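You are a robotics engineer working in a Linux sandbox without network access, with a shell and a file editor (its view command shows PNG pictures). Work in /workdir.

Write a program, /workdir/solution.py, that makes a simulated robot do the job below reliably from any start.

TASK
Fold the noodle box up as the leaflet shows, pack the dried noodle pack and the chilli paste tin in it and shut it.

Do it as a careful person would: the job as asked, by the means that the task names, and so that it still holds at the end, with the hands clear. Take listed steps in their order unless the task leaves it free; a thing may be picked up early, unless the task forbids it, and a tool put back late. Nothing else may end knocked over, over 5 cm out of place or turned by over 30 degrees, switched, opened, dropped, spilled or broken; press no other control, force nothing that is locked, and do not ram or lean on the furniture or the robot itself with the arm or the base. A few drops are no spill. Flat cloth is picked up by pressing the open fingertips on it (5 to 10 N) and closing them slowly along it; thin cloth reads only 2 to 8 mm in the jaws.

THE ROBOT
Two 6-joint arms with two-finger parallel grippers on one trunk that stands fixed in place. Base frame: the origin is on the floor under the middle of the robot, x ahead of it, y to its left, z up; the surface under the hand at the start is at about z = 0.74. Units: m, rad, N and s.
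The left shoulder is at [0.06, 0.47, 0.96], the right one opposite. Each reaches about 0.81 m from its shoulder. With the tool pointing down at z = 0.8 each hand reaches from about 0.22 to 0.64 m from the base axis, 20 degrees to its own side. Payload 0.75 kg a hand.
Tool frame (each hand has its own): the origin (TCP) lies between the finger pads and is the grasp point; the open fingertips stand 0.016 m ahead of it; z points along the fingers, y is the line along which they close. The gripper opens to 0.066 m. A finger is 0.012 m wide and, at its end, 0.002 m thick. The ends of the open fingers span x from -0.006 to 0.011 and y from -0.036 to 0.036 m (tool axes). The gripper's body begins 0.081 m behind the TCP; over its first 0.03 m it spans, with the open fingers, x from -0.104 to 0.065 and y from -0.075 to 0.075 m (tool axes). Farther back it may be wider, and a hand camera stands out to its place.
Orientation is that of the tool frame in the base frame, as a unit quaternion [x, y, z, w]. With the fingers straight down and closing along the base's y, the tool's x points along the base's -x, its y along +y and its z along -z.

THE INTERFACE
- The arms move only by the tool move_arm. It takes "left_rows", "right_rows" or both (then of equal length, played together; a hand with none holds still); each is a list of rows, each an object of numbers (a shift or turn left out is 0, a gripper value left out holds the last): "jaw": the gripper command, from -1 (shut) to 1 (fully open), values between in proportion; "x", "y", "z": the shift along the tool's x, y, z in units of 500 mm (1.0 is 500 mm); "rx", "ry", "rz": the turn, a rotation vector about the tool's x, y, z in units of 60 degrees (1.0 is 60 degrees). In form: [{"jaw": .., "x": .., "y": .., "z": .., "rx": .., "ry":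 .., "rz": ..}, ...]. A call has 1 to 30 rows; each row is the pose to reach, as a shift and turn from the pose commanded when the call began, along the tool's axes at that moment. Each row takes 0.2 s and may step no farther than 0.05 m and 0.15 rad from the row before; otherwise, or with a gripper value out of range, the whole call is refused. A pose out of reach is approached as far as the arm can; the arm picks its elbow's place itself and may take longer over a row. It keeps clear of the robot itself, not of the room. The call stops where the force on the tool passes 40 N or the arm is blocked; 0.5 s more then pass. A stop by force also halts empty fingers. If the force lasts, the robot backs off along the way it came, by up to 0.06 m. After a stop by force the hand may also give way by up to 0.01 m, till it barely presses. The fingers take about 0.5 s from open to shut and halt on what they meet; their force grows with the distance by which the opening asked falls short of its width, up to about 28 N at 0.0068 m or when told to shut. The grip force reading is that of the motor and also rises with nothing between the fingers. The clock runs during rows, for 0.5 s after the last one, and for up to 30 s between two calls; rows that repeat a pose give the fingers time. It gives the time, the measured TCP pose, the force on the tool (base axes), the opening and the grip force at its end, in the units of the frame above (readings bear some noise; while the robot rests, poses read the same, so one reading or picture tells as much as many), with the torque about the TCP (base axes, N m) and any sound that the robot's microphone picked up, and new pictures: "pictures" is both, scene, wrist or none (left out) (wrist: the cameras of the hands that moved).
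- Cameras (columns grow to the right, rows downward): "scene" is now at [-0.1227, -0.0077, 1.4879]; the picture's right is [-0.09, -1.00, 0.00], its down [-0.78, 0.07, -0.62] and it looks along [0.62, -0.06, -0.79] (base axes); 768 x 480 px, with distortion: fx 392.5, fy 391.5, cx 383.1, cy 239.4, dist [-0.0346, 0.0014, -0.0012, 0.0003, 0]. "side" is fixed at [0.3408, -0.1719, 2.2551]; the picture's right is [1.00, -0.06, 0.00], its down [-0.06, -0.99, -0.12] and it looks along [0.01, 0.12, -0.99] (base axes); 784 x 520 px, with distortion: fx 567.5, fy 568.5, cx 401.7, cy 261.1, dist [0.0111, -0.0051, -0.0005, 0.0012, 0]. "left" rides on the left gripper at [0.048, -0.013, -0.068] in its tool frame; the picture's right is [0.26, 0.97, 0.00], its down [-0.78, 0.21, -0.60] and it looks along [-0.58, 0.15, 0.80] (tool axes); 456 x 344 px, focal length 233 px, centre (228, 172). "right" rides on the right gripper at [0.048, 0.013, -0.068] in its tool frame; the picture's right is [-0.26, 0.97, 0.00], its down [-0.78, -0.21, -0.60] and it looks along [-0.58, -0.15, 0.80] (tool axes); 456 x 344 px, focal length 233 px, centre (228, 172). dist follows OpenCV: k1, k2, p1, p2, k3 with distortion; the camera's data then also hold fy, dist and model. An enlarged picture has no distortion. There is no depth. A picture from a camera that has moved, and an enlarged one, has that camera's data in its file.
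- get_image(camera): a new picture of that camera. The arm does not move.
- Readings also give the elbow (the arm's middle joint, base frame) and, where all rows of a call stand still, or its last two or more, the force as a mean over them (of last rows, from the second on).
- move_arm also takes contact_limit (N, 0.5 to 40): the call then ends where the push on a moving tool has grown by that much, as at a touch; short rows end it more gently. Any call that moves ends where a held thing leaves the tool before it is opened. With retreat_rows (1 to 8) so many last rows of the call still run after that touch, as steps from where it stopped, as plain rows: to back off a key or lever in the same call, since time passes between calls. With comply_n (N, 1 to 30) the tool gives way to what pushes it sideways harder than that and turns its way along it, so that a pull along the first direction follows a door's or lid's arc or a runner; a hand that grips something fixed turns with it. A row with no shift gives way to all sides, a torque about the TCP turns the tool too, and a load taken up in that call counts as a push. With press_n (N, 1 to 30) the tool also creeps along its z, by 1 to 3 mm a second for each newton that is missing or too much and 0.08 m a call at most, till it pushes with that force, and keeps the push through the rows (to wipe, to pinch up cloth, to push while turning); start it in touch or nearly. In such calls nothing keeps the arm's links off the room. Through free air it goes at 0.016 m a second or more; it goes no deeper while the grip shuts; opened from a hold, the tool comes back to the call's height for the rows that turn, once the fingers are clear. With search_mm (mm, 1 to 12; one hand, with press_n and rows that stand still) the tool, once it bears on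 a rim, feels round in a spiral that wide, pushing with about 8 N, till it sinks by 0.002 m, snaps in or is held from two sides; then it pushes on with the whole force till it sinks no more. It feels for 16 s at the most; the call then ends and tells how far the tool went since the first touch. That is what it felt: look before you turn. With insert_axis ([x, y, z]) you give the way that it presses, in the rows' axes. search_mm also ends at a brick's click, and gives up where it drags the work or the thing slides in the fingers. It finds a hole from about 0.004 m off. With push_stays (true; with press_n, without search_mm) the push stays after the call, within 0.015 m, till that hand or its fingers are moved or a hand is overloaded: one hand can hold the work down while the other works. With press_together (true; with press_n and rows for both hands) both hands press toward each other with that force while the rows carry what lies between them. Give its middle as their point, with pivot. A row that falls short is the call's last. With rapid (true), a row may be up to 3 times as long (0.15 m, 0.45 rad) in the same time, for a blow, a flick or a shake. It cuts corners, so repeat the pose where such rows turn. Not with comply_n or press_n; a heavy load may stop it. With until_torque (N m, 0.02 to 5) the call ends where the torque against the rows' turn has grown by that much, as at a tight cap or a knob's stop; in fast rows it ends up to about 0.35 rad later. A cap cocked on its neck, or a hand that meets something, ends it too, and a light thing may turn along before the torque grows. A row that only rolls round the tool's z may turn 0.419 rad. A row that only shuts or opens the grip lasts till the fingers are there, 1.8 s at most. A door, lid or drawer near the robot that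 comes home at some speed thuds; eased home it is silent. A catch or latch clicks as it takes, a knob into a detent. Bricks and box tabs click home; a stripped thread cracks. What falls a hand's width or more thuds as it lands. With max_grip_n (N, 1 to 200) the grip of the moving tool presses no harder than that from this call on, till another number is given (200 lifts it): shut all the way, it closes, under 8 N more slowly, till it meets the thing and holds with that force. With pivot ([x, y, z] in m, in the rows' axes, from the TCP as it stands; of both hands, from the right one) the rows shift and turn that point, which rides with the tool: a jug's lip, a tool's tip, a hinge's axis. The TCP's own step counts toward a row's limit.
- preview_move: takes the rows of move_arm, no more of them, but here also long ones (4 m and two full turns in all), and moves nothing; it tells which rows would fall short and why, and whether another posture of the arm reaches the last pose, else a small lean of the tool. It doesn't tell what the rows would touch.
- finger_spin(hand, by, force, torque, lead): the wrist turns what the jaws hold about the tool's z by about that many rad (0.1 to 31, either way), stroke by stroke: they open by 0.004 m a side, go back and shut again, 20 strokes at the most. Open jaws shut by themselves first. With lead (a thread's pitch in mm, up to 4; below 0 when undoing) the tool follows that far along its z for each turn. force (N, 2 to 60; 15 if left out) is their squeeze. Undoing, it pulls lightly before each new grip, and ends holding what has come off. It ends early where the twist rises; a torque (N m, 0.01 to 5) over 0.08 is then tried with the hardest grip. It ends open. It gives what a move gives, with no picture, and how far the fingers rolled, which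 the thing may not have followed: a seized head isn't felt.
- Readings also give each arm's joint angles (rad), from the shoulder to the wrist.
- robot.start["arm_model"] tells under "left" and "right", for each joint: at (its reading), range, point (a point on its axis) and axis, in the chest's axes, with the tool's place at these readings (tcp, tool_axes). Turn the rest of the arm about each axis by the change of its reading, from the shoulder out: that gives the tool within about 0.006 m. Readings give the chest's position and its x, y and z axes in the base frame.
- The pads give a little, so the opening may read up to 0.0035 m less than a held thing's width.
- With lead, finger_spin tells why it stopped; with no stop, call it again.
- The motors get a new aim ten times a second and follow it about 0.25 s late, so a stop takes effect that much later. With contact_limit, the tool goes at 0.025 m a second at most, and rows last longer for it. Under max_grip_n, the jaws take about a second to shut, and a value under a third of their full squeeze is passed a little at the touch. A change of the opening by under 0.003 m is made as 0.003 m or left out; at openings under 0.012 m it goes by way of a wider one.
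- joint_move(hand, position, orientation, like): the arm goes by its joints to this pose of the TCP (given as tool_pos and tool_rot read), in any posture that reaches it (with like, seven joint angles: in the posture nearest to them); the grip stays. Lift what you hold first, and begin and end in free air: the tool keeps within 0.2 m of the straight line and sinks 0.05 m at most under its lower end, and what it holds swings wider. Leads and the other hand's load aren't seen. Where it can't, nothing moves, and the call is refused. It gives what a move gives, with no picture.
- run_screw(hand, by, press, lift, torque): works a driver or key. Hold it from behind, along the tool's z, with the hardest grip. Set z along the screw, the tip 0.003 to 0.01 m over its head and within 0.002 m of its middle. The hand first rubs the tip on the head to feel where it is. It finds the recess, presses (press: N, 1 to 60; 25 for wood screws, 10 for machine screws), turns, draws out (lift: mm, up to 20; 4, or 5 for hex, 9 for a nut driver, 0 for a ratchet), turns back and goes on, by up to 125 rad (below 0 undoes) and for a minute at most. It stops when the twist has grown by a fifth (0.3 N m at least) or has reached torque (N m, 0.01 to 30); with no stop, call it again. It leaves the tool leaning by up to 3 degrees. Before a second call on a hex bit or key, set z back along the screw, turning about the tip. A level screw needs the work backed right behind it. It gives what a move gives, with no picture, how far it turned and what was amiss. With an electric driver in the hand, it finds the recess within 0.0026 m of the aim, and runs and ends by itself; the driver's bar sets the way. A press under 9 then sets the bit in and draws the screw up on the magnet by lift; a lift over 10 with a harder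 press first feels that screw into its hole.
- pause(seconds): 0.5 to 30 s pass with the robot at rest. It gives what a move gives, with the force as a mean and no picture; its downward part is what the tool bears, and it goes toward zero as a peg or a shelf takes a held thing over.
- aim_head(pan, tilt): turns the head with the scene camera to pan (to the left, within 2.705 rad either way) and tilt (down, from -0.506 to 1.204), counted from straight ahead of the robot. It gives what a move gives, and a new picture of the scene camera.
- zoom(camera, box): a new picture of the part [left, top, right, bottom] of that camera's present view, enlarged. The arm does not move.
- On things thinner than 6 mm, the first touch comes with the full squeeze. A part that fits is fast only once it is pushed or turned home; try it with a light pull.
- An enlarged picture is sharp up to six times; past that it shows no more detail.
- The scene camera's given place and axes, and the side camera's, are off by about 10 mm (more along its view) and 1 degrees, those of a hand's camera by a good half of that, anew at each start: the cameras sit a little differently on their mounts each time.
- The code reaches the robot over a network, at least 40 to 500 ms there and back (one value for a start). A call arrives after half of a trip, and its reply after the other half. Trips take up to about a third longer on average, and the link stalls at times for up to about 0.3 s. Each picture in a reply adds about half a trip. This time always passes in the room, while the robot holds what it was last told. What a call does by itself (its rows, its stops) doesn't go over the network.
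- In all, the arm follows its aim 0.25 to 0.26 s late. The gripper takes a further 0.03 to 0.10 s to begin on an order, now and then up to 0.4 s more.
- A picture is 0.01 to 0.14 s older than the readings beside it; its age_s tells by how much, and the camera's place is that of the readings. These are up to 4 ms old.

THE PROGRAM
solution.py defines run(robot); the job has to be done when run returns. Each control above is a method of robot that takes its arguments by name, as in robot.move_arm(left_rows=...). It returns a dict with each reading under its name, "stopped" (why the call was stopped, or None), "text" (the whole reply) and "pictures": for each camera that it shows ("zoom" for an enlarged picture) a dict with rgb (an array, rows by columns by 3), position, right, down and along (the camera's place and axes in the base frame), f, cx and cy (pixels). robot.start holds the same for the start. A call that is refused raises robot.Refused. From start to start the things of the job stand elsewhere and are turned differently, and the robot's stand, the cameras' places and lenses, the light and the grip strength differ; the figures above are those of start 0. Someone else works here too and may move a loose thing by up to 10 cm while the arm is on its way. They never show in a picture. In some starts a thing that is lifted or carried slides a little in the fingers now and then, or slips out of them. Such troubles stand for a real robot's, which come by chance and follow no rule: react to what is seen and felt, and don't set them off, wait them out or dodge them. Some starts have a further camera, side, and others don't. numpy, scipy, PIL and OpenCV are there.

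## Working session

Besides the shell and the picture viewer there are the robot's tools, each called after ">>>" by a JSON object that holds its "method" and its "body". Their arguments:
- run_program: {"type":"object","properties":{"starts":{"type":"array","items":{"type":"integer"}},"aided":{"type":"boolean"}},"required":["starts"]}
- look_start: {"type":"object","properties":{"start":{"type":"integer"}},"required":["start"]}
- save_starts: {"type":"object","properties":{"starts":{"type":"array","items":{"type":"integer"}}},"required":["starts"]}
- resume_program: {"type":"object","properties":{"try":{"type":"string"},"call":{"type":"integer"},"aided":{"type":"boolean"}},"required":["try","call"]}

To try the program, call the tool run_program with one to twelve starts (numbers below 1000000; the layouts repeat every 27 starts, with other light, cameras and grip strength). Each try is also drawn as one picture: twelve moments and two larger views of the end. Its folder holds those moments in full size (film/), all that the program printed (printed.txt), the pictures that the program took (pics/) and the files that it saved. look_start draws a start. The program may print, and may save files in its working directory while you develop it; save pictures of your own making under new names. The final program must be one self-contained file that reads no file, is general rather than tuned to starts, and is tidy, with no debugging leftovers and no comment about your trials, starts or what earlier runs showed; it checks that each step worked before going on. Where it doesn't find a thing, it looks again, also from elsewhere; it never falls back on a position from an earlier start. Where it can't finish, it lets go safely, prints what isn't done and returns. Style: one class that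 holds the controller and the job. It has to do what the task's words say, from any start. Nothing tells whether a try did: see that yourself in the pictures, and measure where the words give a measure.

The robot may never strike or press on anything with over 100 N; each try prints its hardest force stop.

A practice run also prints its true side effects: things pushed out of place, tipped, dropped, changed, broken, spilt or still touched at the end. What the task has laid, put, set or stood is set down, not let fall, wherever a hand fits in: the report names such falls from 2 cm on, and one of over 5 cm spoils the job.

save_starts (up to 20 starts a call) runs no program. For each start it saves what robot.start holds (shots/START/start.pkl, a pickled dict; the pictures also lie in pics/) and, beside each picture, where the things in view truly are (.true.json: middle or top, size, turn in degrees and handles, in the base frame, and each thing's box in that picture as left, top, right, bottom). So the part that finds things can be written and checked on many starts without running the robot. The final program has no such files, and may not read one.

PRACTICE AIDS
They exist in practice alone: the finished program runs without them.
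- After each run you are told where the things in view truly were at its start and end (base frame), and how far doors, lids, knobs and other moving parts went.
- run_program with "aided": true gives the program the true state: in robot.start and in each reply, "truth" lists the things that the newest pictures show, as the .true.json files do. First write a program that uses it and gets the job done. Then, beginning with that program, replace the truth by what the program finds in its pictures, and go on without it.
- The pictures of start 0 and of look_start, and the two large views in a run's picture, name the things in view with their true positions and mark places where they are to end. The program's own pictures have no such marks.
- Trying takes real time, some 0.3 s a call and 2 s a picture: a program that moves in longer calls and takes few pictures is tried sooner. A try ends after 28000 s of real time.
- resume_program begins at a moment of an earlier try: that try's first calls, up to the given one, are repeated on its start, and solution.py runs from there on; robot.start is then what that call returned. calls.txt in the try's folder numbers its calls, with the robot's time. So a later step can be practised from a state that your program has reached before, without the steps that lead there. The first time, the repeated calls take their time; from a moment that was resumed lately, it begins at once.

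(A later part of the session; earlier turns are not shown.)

```bash
cd /workdir && sed -n 1200,1600p solution.py
```

```text
            else:
                self.roll_front()
                expected = {'front': 89, 'top': 87, 'inner': 94} if self.clicks >= 2 else {'front': 51, 'top': 57, 'inner': 60}
            self.rest(self.front_hand)
            self.observe(expected)
            if self.folds['front'] > 80 and self.clicks >= 2:
                break
        if self.folds['front'] <= 80:
            raise RuntimeError('the front wall does not lock')
        self.folds.update(LOCKED)
        self.let_up(self.back_hand)
        self.rest(self.back_hand)

    # ------------------------------------------------------------ the lid
    def tongue_grip(self, wall, slope, gap=0.0, back=0.0, **more):
        """A waypoint for the back hand's outer finger behind the tongue."""
        angles = np.array([wall, slope]) * DEG
        point = (0, 61.2 + np.cos(angles) @ [181, 9] + back, 3 + np.sin(angles) @ [181, 9])
        return self.finger(point, self.tool(180, 0, slope - 90), gap, (0, 1), **more)

    def get_under(self, outside, under):
        """Tips the tray by its front wall, so that the back hand can slip a finger under the lid's end."""
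        front, hand = self.front_hand, self.back_hand
        self.move({hand: [dict(outside, at=outside['at'] + 0.08 * UP), outside]})
        self.move({front: [self.wall_grip(6.5, rows=8), dict(rows=2)]})
        self.move({hand: [dict(under, rows=6), dict(rows=2)]})
        self.move({front: [self.wall_grip(rows=6), self.wall_grip(force=8, rows=3)]})

    def fold_tongue(self):
        """Pinches the tongue and turns it well past square."""
        hand = self.back_hand
        self.get_under(self.tongue_grip(0, 45, 56, 40), self.tongue_grip(0, 45, 56))
        self.move({hand: [self.tongue_grip(0, 45, rows=6), dict(rows=2)]})
        self.move({hand: [self.tongue_grip(0, a, rows=2) for a in np.linspace(54, 120, 9)]})
        self.call('pause', seconds=7)
        self.move({hand: [self.tongue_grip(0, a, rows=2) for a in (105, 90, 75)] +
                   [self.tongue_grip(0, 75, 20, 8, rows=3), dict(rows=2), self.tongue_grip(30, 75, 20, 35)]})

    def raise_back(self, x=52):
        """Gets a finger under the lid beside the tongue, stands the back wall up and lets it spring back open."""
        hand = self.back_hand

        def under(angle, radius, **more):
            point = (x, 61.2 + radius * np.cos(angle * DEG), 6 + (radius - 5) * np.sin(angle * DEG))
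            return self.finger(point, self.tool(180, 0, np.interp(angle, (10, 70), (-45, -25))), 60, (0, 1), **more)

        self.get_under(under(0, 215), under(0, 168))
        self.move({hand: [under(a, 166, rows=2) for a in np.linspace(5, 95, 9)]})
        self.call('pause', seconds=6)
        self.move({hand: [under(a, 166, rows=2) for a in (80, 65, 50, 42)] + [under(46, 230)]})

    def raise_lid(self):
        """Bends the tongue and raises the back wall with the lid, while the front hand holds the tray."""
        self.bring_to(0)
        self.take_wall()
        self.move({self.front_hand: [self.wall_grip(gap=26, rows=2), self.wall_grip(rows=4)]})
        for step, expected, least in ((self.fold_tongue, {'tongue': 67}, 50), (self.raise_back, {'back': 43}, 25)):
            name, = expected
            for _ in range(3):
                if self.folds[name] > least:
                    break
                step()
                self.rest(self.back_hand)
                self.observe(expected)
            if self.folds[name] <= least:
                raise RuntimeError(f'the crease of the {name} takes no set')
        self.move({self.front_hand: [self.wall_grip(rows=3), self.wall_grip(gap=26, rows=3)]})
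        self.leave_wall()
        self.rest(self.front_hand)

    def on_lid(self, wall, lid, radius, **more):
        """A waypoint for the back hand's fingertips on the outside of the lid."""
        angles = np.array([wall, wall + lid, wall + lid - 90]) * DEG
        point = (0, 61.2 + np.cos(angles) @ [64.2, radius, 2.5], 1 + np.sin(angles) @ [64.2, radius, 2.5])
        return self.finger(point, self.tool(180, 0, -50), 10, (0, 1), **more)

    def guide(self, y, z, force=0.0, **more):
        """A waypoint at which one finger backs the front wall and the other stands over the slot's outer rim."""
        axes, gap = self.frame() @ rot_z(8.5 * DEG) @ self.frame().T @ self.tool(270, 24, 16), 30
        corner = axes @ [5.5, np.sign(axes[2, 1]) * gap / 2, 0] * MM
        return dict(at=self.at(0, y, z) - corner, axes=axes, gap=gap, push=self.frame() @ [0, force, 0], **more)

    def tuck_tongue(self):
        """One hand brings the lid down while the other steers the tongue into its slot; returns whether it went in."""
        if self.folds['back'] <= 25:
            self.raise_lid()
        self.bring_to(PACKING_ASIDE)
        front, back, wall, lid = self.front_hand, self.back_hand, self.folds['back'], self.folds['lid']
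        self.move({front: [self.guide(-100, 130)], back: [self.on_lid(wall - 13, lid, 185)]})
        self.check_unmoved()
        self.move({front: [self.guide(-80, 58), self.guide(-63, 58, rows=4)]})
        self.move({back: [self.on_lid(wall - 13, lid, np.interp(wall + lid, (75, 100), (105, 65)))]})
        self.move({back: [self.on_lid(min(a - lid, 90), max(a - 90, lid), np.interp(a, (45, 75, 100, 160), (100, 88, 60, 82)),
                                      push=(0, 0, np.interp(a, (110, 160), (0, -2))), rows=3)
                          for a in np.linspace(wall + lid, 160, 11)]})
        self.folds.update(UPRIGHT_BACK)
        self.observe({'lid': 70})
        self.move({front: [self.guide(-80, 58, rows=2), self.guide(-80, 73, rows=2), self.guide(-70, 73, rows=2),
                           self.guide(-58, 68, 0.8, rows=5), dict(rows=2)], back: [dict(rows=4)]})
        self.move({back: [self.on_lid(90, a, 83, push=(0, 0, -3), rows=3) for a in (75, 79, 83, 87)]})
        self.move({front: [self.guide(-90, 68, rows=4), self.guide(-130, 110)]})
        return self.local(self.pose(back)[0])[2] < RIM + 15

    def press_lid(self):
        """Presses the lid home over its tongue, and takes first the back hand and then the front hand away."""
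        def press(y, z, force=0.0, **more):
            return self.finger((12, y, z), self.tool(180, 0, 75), 0, push=(0, 0, -force), **more)

        self.move({self.front_hand: [press(-130, 110)]})
        self.observe({'lid': 88})
        self.move({self.front_hand: [press(-38, 95), press(-38, 78, rows=3), press(-38, 70, 8, rows=5), dict(rows=3)]})
        self.leave_lid()
        self.move({self.front_hand: [press(-38, 74, rows=3), press(-42, 90, rows=3), press(-130, 110)]})

    def leave_lid(self):
        tip, axes = self.pose(self.back_hand)
        if self.local(tip)[2] < 150:
            self.move({self.back_hand: [dict(at=tip - 0.04 * axes[:, 2], push=[0, 0, 0], rows=4), self.on_lid(45, 0, 230)]})

    def is_shut(self):
        """Looks at the lid with no hand on it: it either hides the noodles or has sprung open."""
        if self.spot_near(self.look_at(self.at(0, 0), 0.13), PACK, self.box) is not None:
            self.observe({'back': 55, 'lid': 50} if self.folds['back'] > 80 else None)
            return False
        self.folds.update(UPRIGHT_BACK)
        self.observe({'lid': 89})
        return self.folds['lid'] > 84

    def shut(self):
        """Tucks the tongue in, presses the lid home and sees that it stays so."""
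        if self.folds['back'] > 80 and self.is_shut():
            return
        if self.folds['back'] > 80 or self.tuck_tongue():
            self.folds.update(tongue=84)
            self.press_lid()
        self.leave_lid()
        self.rest(*HANDS)
        self.call('pause', seconds=8)
        if not self.is_shut():
            raise RuntimeError('the lid does not stay shut')

    # ------------------------------------------------------------ the goods
    def views_of_table(self):
        """Ever more laborious looks at the table: ahead, to either side, and down on the box from each hand."""
        yield self.look_round()
        yield from [self.turn_head(pan, tilt) for pan, tilt in ((0.6, 0.85), (-0.6, 0.85), self.gaze)]
        for hand in HANDS:
            tip = np.array([self.box[0] - 0.03, self.box[1] + 0.05 * SIDE[hand], TABLE_Z + 0.22])
            self.move({hand: [dict(at=tip, axes=self.within_reach(hand, tip, attitude(0, 0, 90 * SIDE[hand]))), dict(rows=2)]})
            view = self.hand_view(hand)
            self.rest(hand)
            yield view

    def find_item(self, item):
        """Looks for an item on the table and in the box; returns its (x, y, turn)."""
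        z = TABLE_Z + (item.size[2] - item.patch[2] / 2) * MM
        for view in self.views_of_table():
            place = spot_item(view, item, z, (0.15, 0.66, -0.7, 0.7), self.white[view.hand])
            if place is not None:
                return place
        raise RuntimeError(f'the {item.name} is nowhere to be seen')

    def spot_near(self, view, item, place, lifted=0.0):
        """Where a view shows the item near this place, or None."""
        area = (place[0] - 0.13, place[0] + 0.13, place[1] - 0.13, place[1] + 0.13)
        return spot_item(view, item, TABLE_Z + lifted + (item.size[2] - 1) * MM, area, self.white[view.hand])

    def hand_for(self, place):
        return self.front_hand if self.in_box(place) else 'left' if place[1] > self.box[1] else 'right'

    def in_box(self, place):
        x, y, _ = self.local(on_table(place))
        return self.folds['inner'] > 75 and abs(x) < 88 and -57 < y < 75

    def lies_on_lid(self, place):
        x, y, _ = self.local(on_table(place))
        return self.folds['inner'] > 75 and abs(x) < 88 and 75 <= y < 200

    def leans_on_box(self, item, place):
        reach = np.array([91, 61]) + item.size[1] / 2 + 5
        return not self.in_box(place) and any((abs(self.local(p)[:2]) < reach).all() for p in spine(item, place))

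    def choose_grip(self, item, place, goals, rim=0.0):
        """The least awkward grip that serves at the item's place and at one of the goals (x, y, turn) behind a rim.

        Returns the hand's attitudes there and the goal, or None."""
        def best(places, grip, lowest, obstacles):
            options = []
            for x, y, turn in places:
                tip, axes = on_table((x, y), GRIP_HEIGHT), rot_z(turn) @ grip
                cost = max(self.strain(hand, tip + lift * UP, axes) for lift in (0, 0.1))
                clear = (HAND_BODY @ axes[2]).min() / MM + GRIP_HEIGHT > lowest and not in_open_hand((obstacles - tip) @ axes)
                options.append((cost if clear else np.inf, axes, (x, y, turn)))
            return min(options, key=lambda option: option[0])

        hand, edges, grips = self.hand_for(place), edge_points(self.panel_poses()), []
        for lean in range(0, 41, 4):
            for spin in (0, 180):
                take = best([place + [0, 0, turn * DEG] for turn in item.turns], attitude(0, lean, spin), 10,
                            edges[:0] if self.lies_on_lid(place) else edges[edges[:, 2] > TABLE_Z + 0.03])
                put = best(goals, attitude(0, lean, spin), rim + 6, edges[:0])
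                grips.append((take[0] + put[0] + 0.03 * lean, take[1], put[1], put[2]))
        cost, *grip = min(grips, key=lambda option: option[0])
        return grip if np.isfinite(cost) else None

    def pick_up(self, hand, item, place, goals, rim):
        """Homes in on the item with the hand's camera and grips it; returns the attitude and place to set it down."""
        for looks in range(5):
            grip = self.choose_grip(item, place, goals, rim)
            if not grip or self.hand_for(place) != hand:
                raise RuntimeError(f'the {item.name} is out of reach')
            tip, axes = on_table(place, GRIP_HEIGHT), grip[0]
            high = tip + 0.19 * UP
            self.move({hand: [dict(at=high, axes=self.within_reach(hand, high, axes))] * (looks == 0) +
                       [dict(at=tip - 0.075 * axes[:, 2], axes=axes, gap=OPEN), dict(rows=3)]})
            aimed, place = place, self.spot_near(self.hand_view(hand), item, place)
            if place is None:
                raise RuntimeError(f'the {item.name} is not where it was seen')
            turn = wrap(2 * (place[2] - aimed[2])) / 2
            if np.linalg.norm((place - aimed)[:2]) < 0.008 and abs(turn) < 8 * DEG:
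                break
        tip, axes, extra = on_table(place, GRIP_HEIGHT), rot_z(turn) @ axes, np.zeros(3)
        for height in (0.03, 0.024):
            self.move({hand: [dict(at=tip + extra - height * axes[:, 2], axes=axes, rows=3), dict(rows=2)]})
            extra += 0.7 * (tip - height * axes[:, 2] - self.pose(hand)[0])
        seen = self.spot_near(self.hand_view(hand), item, place)
        if seen is None or np.linalg.norm((seen - place)[:2]) > 0.012:
            raise RuntimeError(f'the {item.name} is not where it was seen')
        self.move({hand: [dict(at=tip + extra, rows=4), dict(rows=2)]})
        self.move({hand: [dict(gap=0, rows=6)]}, max_grip_n=15)
        if min(abs(self.opening(hand) - side) for side in item.size[1:]) > 5:
            raise RuntimeError(f'the fingers missed the {item.name}')
        return grip[1:]

    def carry(self, item, place, goals, rim=0.0):
        """Carries an item to one of the goals, low over the table or over the rim of the box, and sets it down."""
        hand = self.hand_for(place)
        axes, goal = self.pick_up(hand, item, place, goals, rim)
        width, down = self.opening(hand), on_table(goal, GRIP_HEIGHT + 2 * (rim > 0))
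        entry = down + self.frame() @ [0, *item.entry] * MM if rim else down + 0.018 * UP
        over, height, across = np.array([*entry[:2], down[2] + (rim + 30) * MM]), rim + 38, []
        if hand == self.back_hand and (rim or self.lies_on_lid(place)):
            height = (self.card_corners()[:, 2].max() - TABLE_Z) / MM + 40
            across = [dict(at=self.at(0, 170, height), axes=axes), dict(at=self.at(0, 50, 150))] if rim else []
        try:
            self.move({hand: [dict(self.rise(hand, 25), rows=3), self.rise(hand, height)] + across +
                       [dict(at=over, axes=axes), dict(rows=2)]}, carrying=True)
            if self.opening(hand) < width - 10:
                raise RuntimeError(f'the {item.name} has slipped')
            tip = self.pose(hand)[0]
            held = self.spot_near(self.hand_view(hand), item, tip, tip[2] - TABLE_Z - GRIP_HEIGHT * MM)
            slid = np.zeros(3) if held is None else np.clip(held - tip, -0.02, 0.02)
            extra = (0.7 * (over - tip) - slid) * [1, 1, 0]
            self.move({hand: [dict(at=over + extra), dict(at=entry + extra, rows=6),
                              dict(at=[*(down + extra)[:2], entry[2]], rows=4),
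                              dict(at=down + extra, push=[0, 0, -2], rows=6), dict(rows=2)]}, carrying=True)
        except RuntimeError:
            if self.opening(hand) > width - 10:
                self.set_down(hand)
            raise
        self.move({hand: [dict(gap=width + 7, rows=3), dict(at=down + extra + 0.025 * UP, push=[0, 0, 0], rows=3),
                          dict(at=over)] + across[::-1]}, max_grip_n=200)
        self.rest(hand)

    def set_down(self, hand):
        """Lowers what a hand still holds until it meets whatever is below it."""
        with suppress(RuntimeError):
            self.move({hand: [dict(at=on_table(self.pose(hand)[0], GRIP_HEIGHT))]}, carrying=True, contact_limit=12)

    def draw_out(self, item, place):
        """Presses the fingertips on an item that the hand has no room to grip, and slides it off the stand or the box."""
        hand, top = self.hand_for(place), on_table(place, item.size[2])
        heading = 0 if place[0] < 0.28 else 90 * SIDE[hand]
        out = rot_z(heading * DEG)[:, 0]
        axes = min((attitude(heading, -30, spin) for spin in (heading, heading + 180)),
                   key=lambda axes: self.strain(hand, top, axes))
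        self.move({hand: [dict(at=top - 0.15 * axes[:, 2], axes=axes, gap=12), dict(at=top - 0.012 * axes[:, 2]),
                          dict(at=top, push=-5 * UP, rows=4), dict(at=top + 0.11 * out, push=2 * out - 5 * UP, rows=14)]})
        self.let_up(hand)
        self.rest(hand)

    def in_the_way(self, item, place):
        """Whether an item at this place would meet the sliding blank, or the hand that works on the lid's end."""
        hull = cv2.convexHull(np.array(OUTLINE, np.float32))
        boxes = self.track_to(self.work_place(SIDES_ASIDE), (0, 100))[::3]
        boxes += [self.work_place(aside) for aside in range(-70, SIDES_ASIDE + 30, 20)]
        return any(cv2.pointPolygonTest(hull, tuple(((point - self.at(0, 0, 0, box)) @ self.frame(box) / MM)[:2]), True)
                   > -0.7 * item.size[1] - 12 for box in boxes for point in spine(item, place))

    def put_aside(self, item, place):
        """Moves an item to free table beside the box."""
        spots = [(x, y * SIDE[self.hand_for(place)], 0) for y in (0.44, 0.48, 0.52) for x in (0.42, 0.46)]
        x, y, _ = next((spot for spot in spots if not self.in_the_way(item, spot)), spots[-1])
        goals = [(x, y, turn * DEG) for turn in item.turns]
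        if self.choose_grip(item, place, goals):
            self.carry(item, place, goals)
        else:
            self.draw_out(item, place)

    def clear_work_place(self):
        """Moves the goods aside where they lie on the blank or in the way of the work."""
        self.observe()
        for item in (PACK, TIN):
            place = self.find_item(item)
            if self.in_the_way(item, place):
                self.put_aside(item, place)
                if self.in_the_way(item, self.find_item(item)):
                    raise RuntimeError(f'the {item.name} is still in the way')
        self.observe()

    def places_in_box(self, item):
        """The noodles go along the back and the tin in front of them, unless they have slipped to the front."""
        x, y = item.place
        if item is TIN and self.local(on_table(self.find_item(PACK)))[1] < 0:
            y = PACK.place[1]
        return [(*self.at(x, y)[:2], self.box[2] + heading * DEG) for heading in item.headings]

    def free_box(self, item):
        """Takes an item away that has slipped onto the lid, which tips the tray up, or against a wall."""
        place = self.find_item(item)
        if self.lies_on_lid(place):
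            self.put_aside(item, place)
        elif self.leans_on_box(item, place):
            self.draw_out(item, place)
        else:
            return
        self.observe({'back': 43, 'lid': 0})

    def pack(self, item):
        """Lays an item in the box. One that has slipped into it is set right if the fingers fit round it."""
        self.free_box(item)
        self.bring_to(PACKING_ASIDE)
        goals, place = self.places_in_box(item), self.find_item(item)
        for _ in range(3):
            if not self.in_box(place) and not self.choose_grip(item, place, goals, RIM):
                self.put_aside(item, place)
                place = self.find_item(item)
        self.check_unmoved()
        try:
            self.carry(item, place, goals, RIM)
        except RuntimeError:
            if not self.in_box(place):
                raise
            self.withdraw()
        self.observe()
        if not self.in_box(self.find_item(item)):
            raise RuntimeError(f'the {item.name} does not lie in the box')

    # ------------------------------------------------------------ the job
    def stages(self):
        """The steps in order: what each is called, what it does and which creases it moves."""
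        return [('finding the blank', self.calibrate, ()),
                ('clearing the work place', self.clear_work_place, ()),
                ('standing the near side up', lambda: self.raise_side(1), ('side+',)),
                ('standing the far side up', lambda: self.raise_side(-1), ('side+', 'side-')),
                ('folding in the front ears', lambda: self.fold_ears(-1), ('front ear+', 'front ear-')),
                ('folding in the back ears', lambda: self.fold_ears(1), ('back ear+', 'back ear-')),
                ('rolling the front wall over', self.fold_front, ('front', 'top', 'inner')),
                ('raising the back wall and the lid', self.raise_lid, ('back', 'lid', 'tongue')),
                ('packing the noodles', lambda: self.pack(PACK), ('back', 'lid')),
                ('packing the tin', lambda: self.pack(TIN), ('back', 'lid')),
                ('shutting the lid', self.shut, ())]

    def recover(self, creases):
        """Takes the hands away after a step has gone wrong, and looks how things stand."""
        for _ in range(3):
            try:
                self.withdraw()
                if self.found_at:
                    self.observe({name: self.folds[name] for name in creases})
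                return
            except (RuntimeError, ValueError) as trouble:
                print('While drawing back:', trouble)

    def run(self):
        stages = self.stages()
        for index, (name, stage, creases) in enumerate(stages):
            for _ in range(4):
                try:
                    stage()
                    break
                except (RuntimeError, ValueError) as trouble:
                    print(f'While {name}: {trouble}')
                    self.recover(creases)
            else:
                print('Not done:', ', '.join(name for name, *_ in stages[index:]))
                return
        print('The box is folded, packed and shut.')


def run(robot):
    NoodleBoxJob(robot).run()
```

>>> {"method": "run_program", "body": {"starts": [163,164,165,166,167,168,169,170,171,172,173,174]}}

```text
start 163: the program ran to its end; ended at 990 s after 347 calls; force stops 0; side effects: none; picture: runs/065_start163/film.png
truly, at the start (base frame, m): noodle box middle [0.412, 0.05, 0.741], turned 160.0 degrees; dried noodle pack middle [0.449, 0.437, 0.749], turned -53.0 degrees; noodle box inside top [0.411, 0.047, 0.742], turned 160.0 degrees; chilli paste tin middle [0.337, -0.212, 0.75], turned 42.0 degrees; noodle box lid middle [0.349, -0.123, 0.741], turned to 0.0 degrees (shut 90.0, open 0.0); noodle box right back ear middle [0.265, 0.023, 0.741], turned to 0.0 degrees (shut 90.0, open 0.0); noodle box back wall middle [0.38, -0.038, 0.741], turned to 0.0 degrees (shut 90.0, open 0.0); noodle box right front ear middle [0.327, 0.172, 0.741], turned to -0.0 degrees (shut 90.0, open 0.0); noodle box lid tongue middle [0.325, -0.19, 0.741], turned to -0.1 degrees (shut 90.0, open 0.0); noodle box wall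 top middle [0.455, 0.169, 0.741], turned to -0.0 degrees (shut 90.0, open 0.0); noodle box inner wall middle [0.467, 0.202, 0.741], turned to -0.0 degrees (shut 90.0, open 0.0); noodle box front wall middle [0.443, 0.136, 0.741], turned to -0.0 degrees (shut 90.0, open 0.0); noodle box right side middle [0.297, 0.091, 0.741], turned to -0.0 degrees (shut 90.0, open 0.0); noodle box left back ear middle [0.507, -0.065, 0.741], turned to 0.0 degrees (shut 90.0, open 0.0); noodle box left side middle [0.526, 0.008, 0.741], turned to 0.0 degrees (shut 90.0, open 0.0); noodle box left front ear middle [0.555, 0.089, 0.741], turned to 0.0 degrees (shut 90.0, open 0.0)
truly, at the end (base frame, m): noodle box middle [0.412, 0.024, 0.741], turned 179.0 degrees; dried noodle pack middle [0.414, -0.007, 0.751], turned 179.0 degrees; noodle box inside top [0.412, 0.021, 0.742], turned 179.0 degrees; chilli paste tin middle [0.387, 0.05, 0.75], turned -93.0 degrees; noodle box wall top middle [0.413, 0.082, 0.803], turned to 92.3 degrees (shut 90.0, open 0.0); noodle box lid tongue middle [0.413, 0.082, 0.793], turned to 81.4 degrees (shut 90.0, open 0.0); noodle box right front ear middle [0.349, 0.084, 0.772], turned to 90.7 degrees (shut 90.0, open 0.0); noodle box front wall middle [0.413, 0.086, 0.772], turned to 89.2 degrees (shut 90.0, open 0.0); noodle box inner wall middle [0.413, 0.078, 0.772], turned to 88.9 degrees (shut 90.0, open 0.0); noodle box left front ear middle [0.477, 0.082, 0.772], turned to 89.5 degrees (shut 90.0, open 0.0)
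truly, parts that move: noodle box lid turns from 90 (shut) to 0 (open) degrees: 0 at the start, -0.1 to 90 on the way, 90 at the end; noodle box right back ear turns from 90 (shut) to 0 (open) degrees: 0 at the start, -0.3 to 144.4 on the way, 89.8 at the end; noodle box back wall turns from 90 (shut) to 0 (open) degrees: 0 at the start, -0.6 to 90.5 on the way, 90.3 at the end; noodle box right front ear turns from 90 (shut) to 0 (open) degrees: -0 at the start, -11.2 to 149.5 on the way, 90.7 at the end; noodle box lid tongue turns from 90 (shut) to 0 (open) degrees: -0.1 at the start, -0.1 to 115.5 on the way, 81.4 at the end; noodle box wall top turns from 90 (shut) to 0 (open) degrees: -0 at the start, -0 to 101.8 on the way, 92.3 at the end; noodle box inner wall turns from 90 (shut) to 0 (open) degrees: -0 at the start, -0.1 to 95.8 on the way, 88.9 at the end; noodle box front wall turns from 90 (shut) to 0 (open) degrees: -0 at the start, -0.4 to 90.4 on the way, 89.2 at the end
The box is folded, packed and shut.

start 164: the program ran to its end; ended at 908 s after 355 calls; force stops 0; side effects: none; picture: runs/065_start164/film.png
truly, at the start (base frame, m): noodle box middle [0.383, -0.01, 0.741], turned -25.0 degrees; dried noodle pack middle [0.356, 0.412, 0.749], turned 54.0 degrees; noodle box inside top [0.385, -0.007, 0.742], turned -25.0 degrees; chilli paste tin middle [0.579, -0.218, 0.748], turned 85.0 degrees; noodle box wall top middle [0.33, -0.125, 0.741], turned to -0.0 degrees (shut 90.0, open 0.0); noodle box inner wall middle [0.315, -0.157, 0.741], turned to -0.0 degrees (shut 90.0, open 0.0); noodle box right front ear middle [0.457, -0.14, 0.741], turned to -0.0 degrees (shut 90.0, open 0.0); noodle box front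 wall middle [0.344, -0.094, 0.741], turned to -0.0 degrees (shut 90.0, open 0.0); noodle box lid middle [0.461, 0.157, 0.741], turned to 0.0 degrees (shut 90.0, open 0.0); noodle box left back ear middle [0.298, 0.112, 0.741], turned to 0.0 degrees (shut 90.0, open 0.0); noodle box lid tongue middle [0.491, 0.221, 0.741], turned to 0.0 degrees (shut 90.0, open 0.0); noodle box back wall middle [0.423, 0.075, 0.741], turned to -0.0 degrees (shut 90.0, open 0.0); noodle box right side middle [0.494, -0.062, 0.741], turned to 0.0 degrees (shut 90.0, open 0.0); noodle box left side middle [0.273, 0.042, 0.741], turned to 0.0 degrees (shut 90.0, open 0.0); noodle box left front ear middle [0.237, -0.037, 0.741], turned to -0.0 degrees (shut 90.0, open 0.0); noodle box right back ear middle [0.532, 0.003, 0.741], turned to 0.0 degrees (shut 90.0, open 0.0)
truly, at the end (base frame, m): noodle box middle [0.409, -0.024, 0.741], turned 1.0 degrees; dried noodle pack middle [0.406, 0.011, 0.751], turned -179.0 degrees; noodle box inside top [0.409, -0.021, 0.742], turned 1.0 degrees; chilli paste tin middle [0.381, -0.05, 0.75], turned -139.0 degrees; noodle box wall top middle [0.41, -0.082, 0.803], turned to 89.3 degrees (shut 90.0, open 0.0); noodle box lid tongue middle [0.41, -0.081, 0.793], turned to 81.8 degrees (shut 90.0, open 0.0); noodle box left front ear middle [0.346, -0.084, 0.772], turned to 89.7 degrees (shut 90.0, open 0.0); noodle box front wall middle [0.41, -0.085, 0.772], turned to 89.1 degrees (shut 90.0, open 0.0); noodle box inner wall middle [0.41, -0.078, 0.773], turned to 91.9 degrees (shut 90.0, open 0.0); noodle box right front ear middle [0.474, -0.081, 0.772], turned to 89.8 degrees (shut 90.0, open 0.0)
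truly, parts that move: noodle box wall top turns from 90 (shut) to 0 (open) degrees: -0 at the start, -0 to 102 on the way, 89.3 at the end; noodle box inner wall turns from 90 (shut) to 0 (open) degrees: -0 at the start, -0.1 to 94.6 on the way, 91.9 at the end; noodle box right front ear turns from 90 (shut) to 0 (open) degrees: -0 at the start, -11.1 to 149.7 on the way, 89.8 at the end; noodle box front wall turns from 90 (shut) to 0 (open) degrees: -0 at the start, -0.1 to 90.4 on the way, 89.1 at the end; noodle box lid turns from 90 (shut) to 0 (open) degrees: 0 at the start, -0.1 to 89.7 on the way, 89.7 at the end; noodle box left back ear turns from 90 (shut) to 0 (open) degrees: 0 at the start, -0.3 to 142.3 on the way, 90.2 at the end; noodle box lid tongue turns from 90 (shut) to 0 (open) degrees: 0 at the start, 0 to 114.1 on the way, 81.8 at the end; noodle box back wall turns from 90 (shut) to 0 (open) degrees: -0 at the start, -1.2 to 90.5 on the way, 90.4 at the end
The box is folded, packed and shut.

start 165: the program ran to its end; ended at 907 s after 389 calls; force stops 0; side effects: none; picture: runs/065_start165/film.png
truly, at the start (base frame, m): noodle box middle [0.339, 0.032, 0.741], turned -146.0 degrees; dried noodle pack middle [0.392, 0.463, 0.749], turned -123.0 degrees; noodle box inside top [0.34, 0.029, 0.742], turned -146.0 degrees; chilli paste tin middle [0.333, -0.255, 0.748], turned 66.0 degrees; noodle box left front ear middle [0.391, 0.171, 0.741], turned to -0.0 degrees (shut 90.0, open 0.0); noodle box wall top middle [0.267, 0.137, 0.741], turned to -0.0 degrees (shut 90.0, open 0.0); noodle box left side middle [0.44, 0.1, 0.741], turned to 0.0 degrees (shut 90.0, open 0.0); noodle box front wall middle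 [0.287, 0.108, 0.741], turned to -0.0 degrees (shut 90.0, open 0.0); noodle box inner wall middle [0.248, 0.166, 0.741], turned to -0.0 degrees (shut 90.0, open 0.0); noodle box right back ear middle [0.274, -0.103, 0.741], turned to 0.0 degrees (shut 90.0, open 0.0); noodle box right side middle [0.237, -0.037, 0.741], turned to 0.0 degrees (shut 90.0, open 0.0); noodle box left back ear middle [0.487, 0.042, 0.741], turned to 0.0 degrees (shut 90.0, open 0.0); noodle box back wall middle [0.391, -0.046, 0.741], turned to -0.0 degrees (shut 90.0, open 0.0); noodle box right front ear middle [0.189, 0.035, 0.741], turned to -0.0 degrees (shut 90.0, open 0.0); noodle box lid middle [0.442, -0.121, 0.741], turned to 0.0 degrees (shut 90.0, open 0.0); noodle box lid tongue middle [0.481, -0.179, 0.741], turned to 0.0 degrees (shut 90.0, open 0.0)
truly, at the end (base frame, m): noodle box middle [0.409, 0.024, 0.741], turned 178.0 degrees; dried noodle pack middle [0.408, -0.01, 0.751], turned -3.0 degrees; noodle box inside top [0.409, 0.021, 0.742], turned 178.0 degrees; chilli paste tin middle [0.396, 0.051, 0.75], turned -70.0 degrees; noodle box wall top middle [0.411, 0.082, 0.803], turned to 90.4 degrees (shut 90.0, open 0.0); noodle box lid tongue middle [0.411, 0.082, 0.793], turned to 81.6 degrees (shut 90.0, open 0.0); noodle box right front ear middle [0.347, 0.084, 0.772], turned to 91.8 degrees (shut 90.0, open 0.0); noodle box front wall middle [0.411, 0.086, 0.772], turned to 89.2 degrees (shut 90.0, open 0.0); noodle box inner wall middle [0.411, 0.078, 0.772], turned to 90.8 degrees (shut 90.0, open 0.0); noodle box left front ear middle [0.475, 0.08, 0.772], turned to 91.3 degrees (shut 90.0, open 0.0)
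truly, parts that move: noodle box left front ear turns from 90 (shut) to 0 (open) degrees: -0 at the start, -9.8 to 147.7 on the way, 91.3 at the end; noodle box wall top turns from 90 (shut) to 0 (open) degrees: -0 at the start, -0 to 101.6 on the way, 90.4 at the end; noodle box left side turns from 90 (shut) to 0 (open) degrees: 0 at the start, 0 to 145.9 on the way, 89.1 at the end; noodle box front wall turns from 90 (shut) to 0 (open) degrees: -0 at the start, -0.1 to 90.6 on the way, 89.2 at the end; noodle box inner wall turns from 90 (shut) to 0 (open) degrees: -0 at the start, -0.1 to 97.3 on the way, 90.8 at the end; noodle box right back ear turns from 90 (shut) to 0 (open) degrees: 0 at the start, -0.9 to 140.7 on the way, 89.8 at the end; noodle box right side turns from 90 (shut) to 0 (open) degrees: 0 at the start, 0 to 144.4 on the way, 89.1 at the end; noodle box left back ear turns from 90 (shut) to 0 (open) degrees: 0 at the start, 0 to 148.6 on the way, 89.8 at the end
The box is folded, packed and shut.

start 166: the program ran to its end; ended at 858 s after 369 calls; force stops 0; side effects: none; picture: runs/065_start166/film.png
truly, at the start (base frame, m): noodle box middle [0.421, 0.048, 0.741], turned 146.0 degrees; dried noodle pack middle [0.385, 0.323, 0.749], turned -3.0 degrees; noodle box inside top [0.419, 0.045, 0.742], turned 146.0 degrees; chilli paste tin middle [0.517, -0.334, 0.748], turned 82.0 degrees; noodle box lid middle [0.319, -0.106, 0.741], turned to 0.0 degrees (shut 90.0, open 0.0); noodle box lid tongue middle [0.28, -0.165, 0.741], turned to 0.0 degrees (shut 90.0, open 0.0); noodle box back wall middle [0.369, -0.03, 0.741], turned to -0.0 degrees (shut 90.0, open 0.0); noodle box right front ear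 middle [0.367, 0.187, 0.741], turned to -0.0 degrees (shut 90.0, open 0.0); noodle box left back ear middle [0.487, -0.086, 0.741], turned to 0.0 degrees (shut 90.0, open 0.0); noodle box right side middle [0.319, 0.115, 0.741], turned to 0.0 degrees (shut 90.0, open 0.0); noodle box wall top middle [0.491, 0.154, 0.741], turned to -0.0 degrees (shut 90.0, open 0.0); noodle box inner wall middle [0.51, 0.183, 0.741], turned to -0.0 degrees (shut 90.0, open 0.0); noodle box front wall middle [0.472, 0.125, 0.741], turned to -0.0 degrees (shut 90.0, open 0.0); noodle box right back ear middle [0.272, 0.057, 0.741], turned to 0.0 degrees (shut 90.0, open 0.0); noodle box left side middle [0.523, -0.02, 0.741], turned to 0.0 degrees (shut 90.0, open 0.0); noodle box left front ear middle [0.57, 0.052, 0.741], turned to -0.0 degrees (shut 90.0, open 0.0)
truly, at the end (base frame, m): noodle box middle [0.408, 0.019, 0.741], turned 179.0 degrees; dried noodle pack middle [0.409, -0.015, 0.751], turned 179.0 degrees; noodle box inside top [0.408, 0.016, 0.742], turned 179.0 degrees; chilli paste tin middle [0.384, 0.045, 0.75], turned -24.0 degrees; noodle box wall top middle [0.41, 0.077, 0.803], turned to 91.3 degrees (shut 90.0, open 0.0); noodle box lid tongue middle [0.41, 0.076, 0.793], turned to 81.6 degrees (shut 90.0, open 0.0); noodle box right front ear middle [0.346, 0.079, 0.772], turned to 89.8 degrees (shut 90.0, open 0.0); noodle box front wall middle [0.41, 0.08, 0.772], turned to 89.2 degrees (shut 90.0, open 0.0); noodle box inner wall middle [0.41, 0.073, 0.772], turned to 89.9 degrees (shut 90.0, open 0.0); noodle box left front ear middle [0.473, 0.076, 0.772], turned to 89.5 degrees (shut 90.0, open 0.0)
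truly, parts that move: noodle box lid turns from 90 (shut) to 0 (open) degrees: 0 at the start, -0.1 to 89.9 on the way, 89.9 at the end; noodle box lid tongue turns from 90 (shut) to 0 (open) degrees: 0 at the start, 0 to 115.6 on the way, 81.6 at the end; noodle box back wall turns from 90 (shut) to 0 (open) degrees: -0 at the start, -1.1 to 90.5 on the way, 90.3 at the end; noodle box right front ear turns from 90 (shut) to 0 (open) degrees: -0 at the start, -10.3 to 149.4 on the way, 89.8 at the end; noodle box left back ear turns from 90 (shut) to 0 (open) degrees: 0 at the start, -9.6 to 149.9 on the way, 89.9 at the end; noodle box right side turns from 90 (shut) to 0 (open) degrees: 0 at the start, 0 to 146 on the way, 89.1 at the end; noodle box wall top turns from 90 (shut) to 0 (open) degrees: -0 at the start, -0 to 102.1 on the way, 91.3 at the end; noodle box inner wall turns from 90 (shut) to 0 (open) degrees: -0 at the start, -0.1 to 101.6 on the way, 89.9 at the end
The box is folded, packed and shut.

start 167: the program ran to its end; ended at 823 s after 363 calls; force stops 0; side effects: none; picture: runs/065_start167/film.png
truly, at the start (base frame, m): noodle box middle [0.371, -0.018, 0.741], turned -40.0 degrees; dried noodle pack middle [0.432, 0.34, 0.749], turned 49.0 degrees; noodle box inside top [0.372, -0.016, 0.742], turned -40.0 degrees; chilli paste tin middle [0.279, -0.37, 0.748], turned -99.0 degrees; noodle box right front ear middle [0.408, -0.163, 0.741], turned to -0.0 degrees (shut 90.0, open 0.0); noodle box inner wall middle [0.266, -0.142, 0.741], turned to -0.0 degrees (shut 90.0, open 0.0); noodle box wall top middle [0.288, -0.116, 0.741], turned to -0.0 degrees (shut 90.0, open 0.0); noodle box front wall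 middle [0.311, -0.089, 0.741], turned to -0.0 degrees (shut 90.0, open 0.0); noodle box right side middle [0.464, -0.097, 0.741], turned to 0.0 degrees (shut 90.0, open 0.0); noodle box left side middle [0.277, 0.06, 0.741], turned to 0.0 degrees (shut 90.0, open 0.0); noodle box left back ear middle [0.32, 0.122, 0.741], turned to 0.0 degrees (shut 90.0, open 0.0); noodle box right back ear middle [0.517, -0.045, 0.741], turned to 0.0 degrees (shut 90.0, open 0.0); noodle box left front ear middle [0.222, -0.006, 0.741], turned to -0.0 degrees (shut 90.0, open 0.0); noodle box back wall middle [0.431, 0.053, 0.741], turned to -0.0 degrees (shut 90.0, open 0.0); noodle box lid middle [0.489, 0.122, 0.741], turned to 0.0 degrees (shut 90.0, open 0.0); leaflet middle [0.742, -0.118, 0.873], turned -97.0 degrees
truly, at the end (base frame, m): noodle box middle [0.409, -0.025, 0.741], turned 2.0 degrees; dried noodle pack middle [0.407, 0.009, 0.751], turned -178.0 degrees; noodle box inside top [0.409, -0.023, 0.742], turned 2.0 degrees; chilli paste tin middle [0.384, -0.052, 0.75], turned -38.0 degrees; noodle box wall top middle [0.411, -0.083, 0.803], turned to 91.7 degrees (shut 90.0, open 0.0); noodle box lid tongue middle [0.411, -0.083, 0.793], turned to 81.5 degrees (shut 90.0, open 0.0); noodle box left front ear middle [0.347, -0.087, 0.772], turned to 89.6 degrees (shut 90.0, open 0.0); noodle box front wall middle [0.411, -0.087, 0.772], turned to 89.2 degrees (shut 90.0, open 0.0); noodle box inner wall middle [0.411, -0.08, 0.772], turned to 89.5 degrees (shut 90.0, open 0.0); noodle box right front ear middle [0.475, -0.082, 0.772], turned to 89.6 degrees (shut 90.0, open 0.0)
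truly, parts that move: noodle box right front ear turns from 90 (shut) to 0 (open) degrees: -0 at the start, -17 to 149.6 on the way, 89.6 at the end; noodle box inner wall turns from 90 (shut) to 0 (open) degrees: -0 at the start, -0.1 to 104 on the way, 89.5 at the end; noodle box wall top turns from 90 (shut) to 0 (open) degrees: -0 at the start, -0 to 101.5 on the way, 91.7 at the end; noodle box front wall turns from 90 (shut) to 0 (open) degrees: -0 at the start, -0.1 to 90.4 on the way, 89.2 at the end; noodle box right side turns from 90 (shut) to 0 (open) degrees: 0 at the start, 0 to 148.9 on the way, 89.2 at the end; noodle box left side turns from 90 (shut) to 0 (open) degrees: 0 at the start, 0 to 145.3 on the way, 89.2 at the end; noodle box left back ear turns from 90 (shut) to 0 (open) degrees: 0 at the start, -0.5 to 145 on the way, 89.8 at the end; noodle box right back ear turns from 90 (shut) to 0 (open) degrees: 0 at the start, 0 to 146.6 on the way, 89.8 at the end
The box is folded, packed and shut.

start 168: the program ran to its end; ended at 888 s after 333 calls; force stops 0; side effects: none; picture: runs/065_start168/film.png
truly, at the start (base frame, m): noodle box middle [0.42, -0.045, 0.741], turned 170.0 degrees; dried noodle pack middle [0.367, 0.402, 0.749], turned 80.0 degrees; noodle box inside top [0.419, -0.047, 0.742], turned 170.0 degrees; chilli paste tin middle [0.459, -0.44, 0.748], turned -48.0 degrees; noodle box lid tongue middle [0.377, -0.296, 0.741], turned to 0.0 degrees (shut 90.0, open 0.0); noodle box lid middle [0.389, -0.226, 0.741], turned to 0.0 degrees (shut 90.0, open 0.0); noodle box back wall middle [0.404, -0.137, 0.741], turned to -0.0 degrees (shut 90.0, open 0.0); noodle box left back ear middle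 [0.535, -0.14, 0.741], turned to 0.0 degrees (shut 90.0, open 0.0); noodle box right front ear middle [0.314, 0.061, 0.741], turned to -0.0 degrees (shut 90.0, open 0.0); noodle box wall top middle [0.441, 0.081, 0.741], turned to -0.0 degrees (shut 90.0, open 0.0); noodle box inner wall middle [0.447, 0.115, 0.741], turned to -0.0 degrees (shut 90.0, open 0.0); noodle box front wall middle [0.435, 0.046, 0.741], turned to -0.0 degrees (shut 90.0, open 0.0); noodle box right side middle [0.299, -0.024, 0.741], turned to 0.0 degrees (shut 90.0, open 0.0); noodle box right back ear middle [0.28, -0.097, 0.741], turned to 0.0 degrees (shut 90.0, open 0.0); noodle box left side middle [0.54, -0.065, 0.741], turned to 0.0 degrees (shut 90.0, open 0.0); noodle box left front ear middle [0.554, 0.02, 0.741], turned to -0.0 degrees (shut 90.0, open 0.0)
truly, at the end (base frame, m): noodle box middle [0.409, 0.02, 0.741], turned 179.0 degrees; dried noodle pack middle [0.41, -0.012, 0.751], turned -1.0 degrees; noodle box inside top [0.409, 0.017, 0.742], turned 179.0 degrees; chilli paste tin middle [0.381, 0.046, 0.75], turned -138.0 degrees; noodle box wall top middle [0.41, 0.078, 0.803], turned to 89.8 degrees (shut 90.0, open 0.0); noodle box lid tongue middle [0.41, 0.078, 0.793], turned to 81.8 degrees (shut 90.0, open 0.0); noodle box right front ear middle [0.346, 0.078, 0.772], turned to 91.7 degrees (shut 90.0, open 0.0); noodle box front wall middle [0.41, 0.081, 0.772], turned to 89.2 degrees (shut 90.0, open 0.0); noodle box inner wall middle [0.41, 0.074, 0.772], turned to 91.4 degrees (shut 90.0, open 0.0); noodle box left front ear middle [0.474, 0.078, 0.772], turned to 89.7 degrees (shut 90.0, open 0.0)
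truly, parts that move: noodle box lid tongue turns from 90 (shut) to 0 (open) degrees: 0 at the start, 0 to 115.1 on the way, 81.8 at the end; noodle box lid turns from 90 (shut) to 0 (open) degrees: 0 at the start, -0.2 to 89.8 on the way, 89.8 at the end; noodle box back wall turns from 90 (shut) to 0 (open) degrees: -0 at the start, -0.6 to 90.5 on the way, 90.4 at the end; noodle box left back ear turns from 90 (shut) to 0 (open) degrees: 0 at the start, 0 to 147.1 on the way, 90 at the end; noodle box right front ear turns from 90 (shut) to 0 (open) degrees: -0 at the start, -8.5 to 149.9 on the way, 91.7 at the end; noodle box wall top turns from 90 (shut) to 0 (open) degrees: -0 at the start, -0 to 102.2 on the way, 89.8 at the end; noodle box inner wall turns from 90 (shut) to 0 (open) degrees: -0 at the start, -0.1 to 96.4 on the way, 91.4 at the end; noodle box front wall turns from 90 (shut) to 0 (open) degrees: -0 at the start, -0.1 to 90.4 on the way, 89.2 at the end
The box is folded, packed and shut.

start 169: the program ran to its end; ended at 856 s after 374 calls; force stops 0; side effects: none; picture: runs/065_start169/film.png
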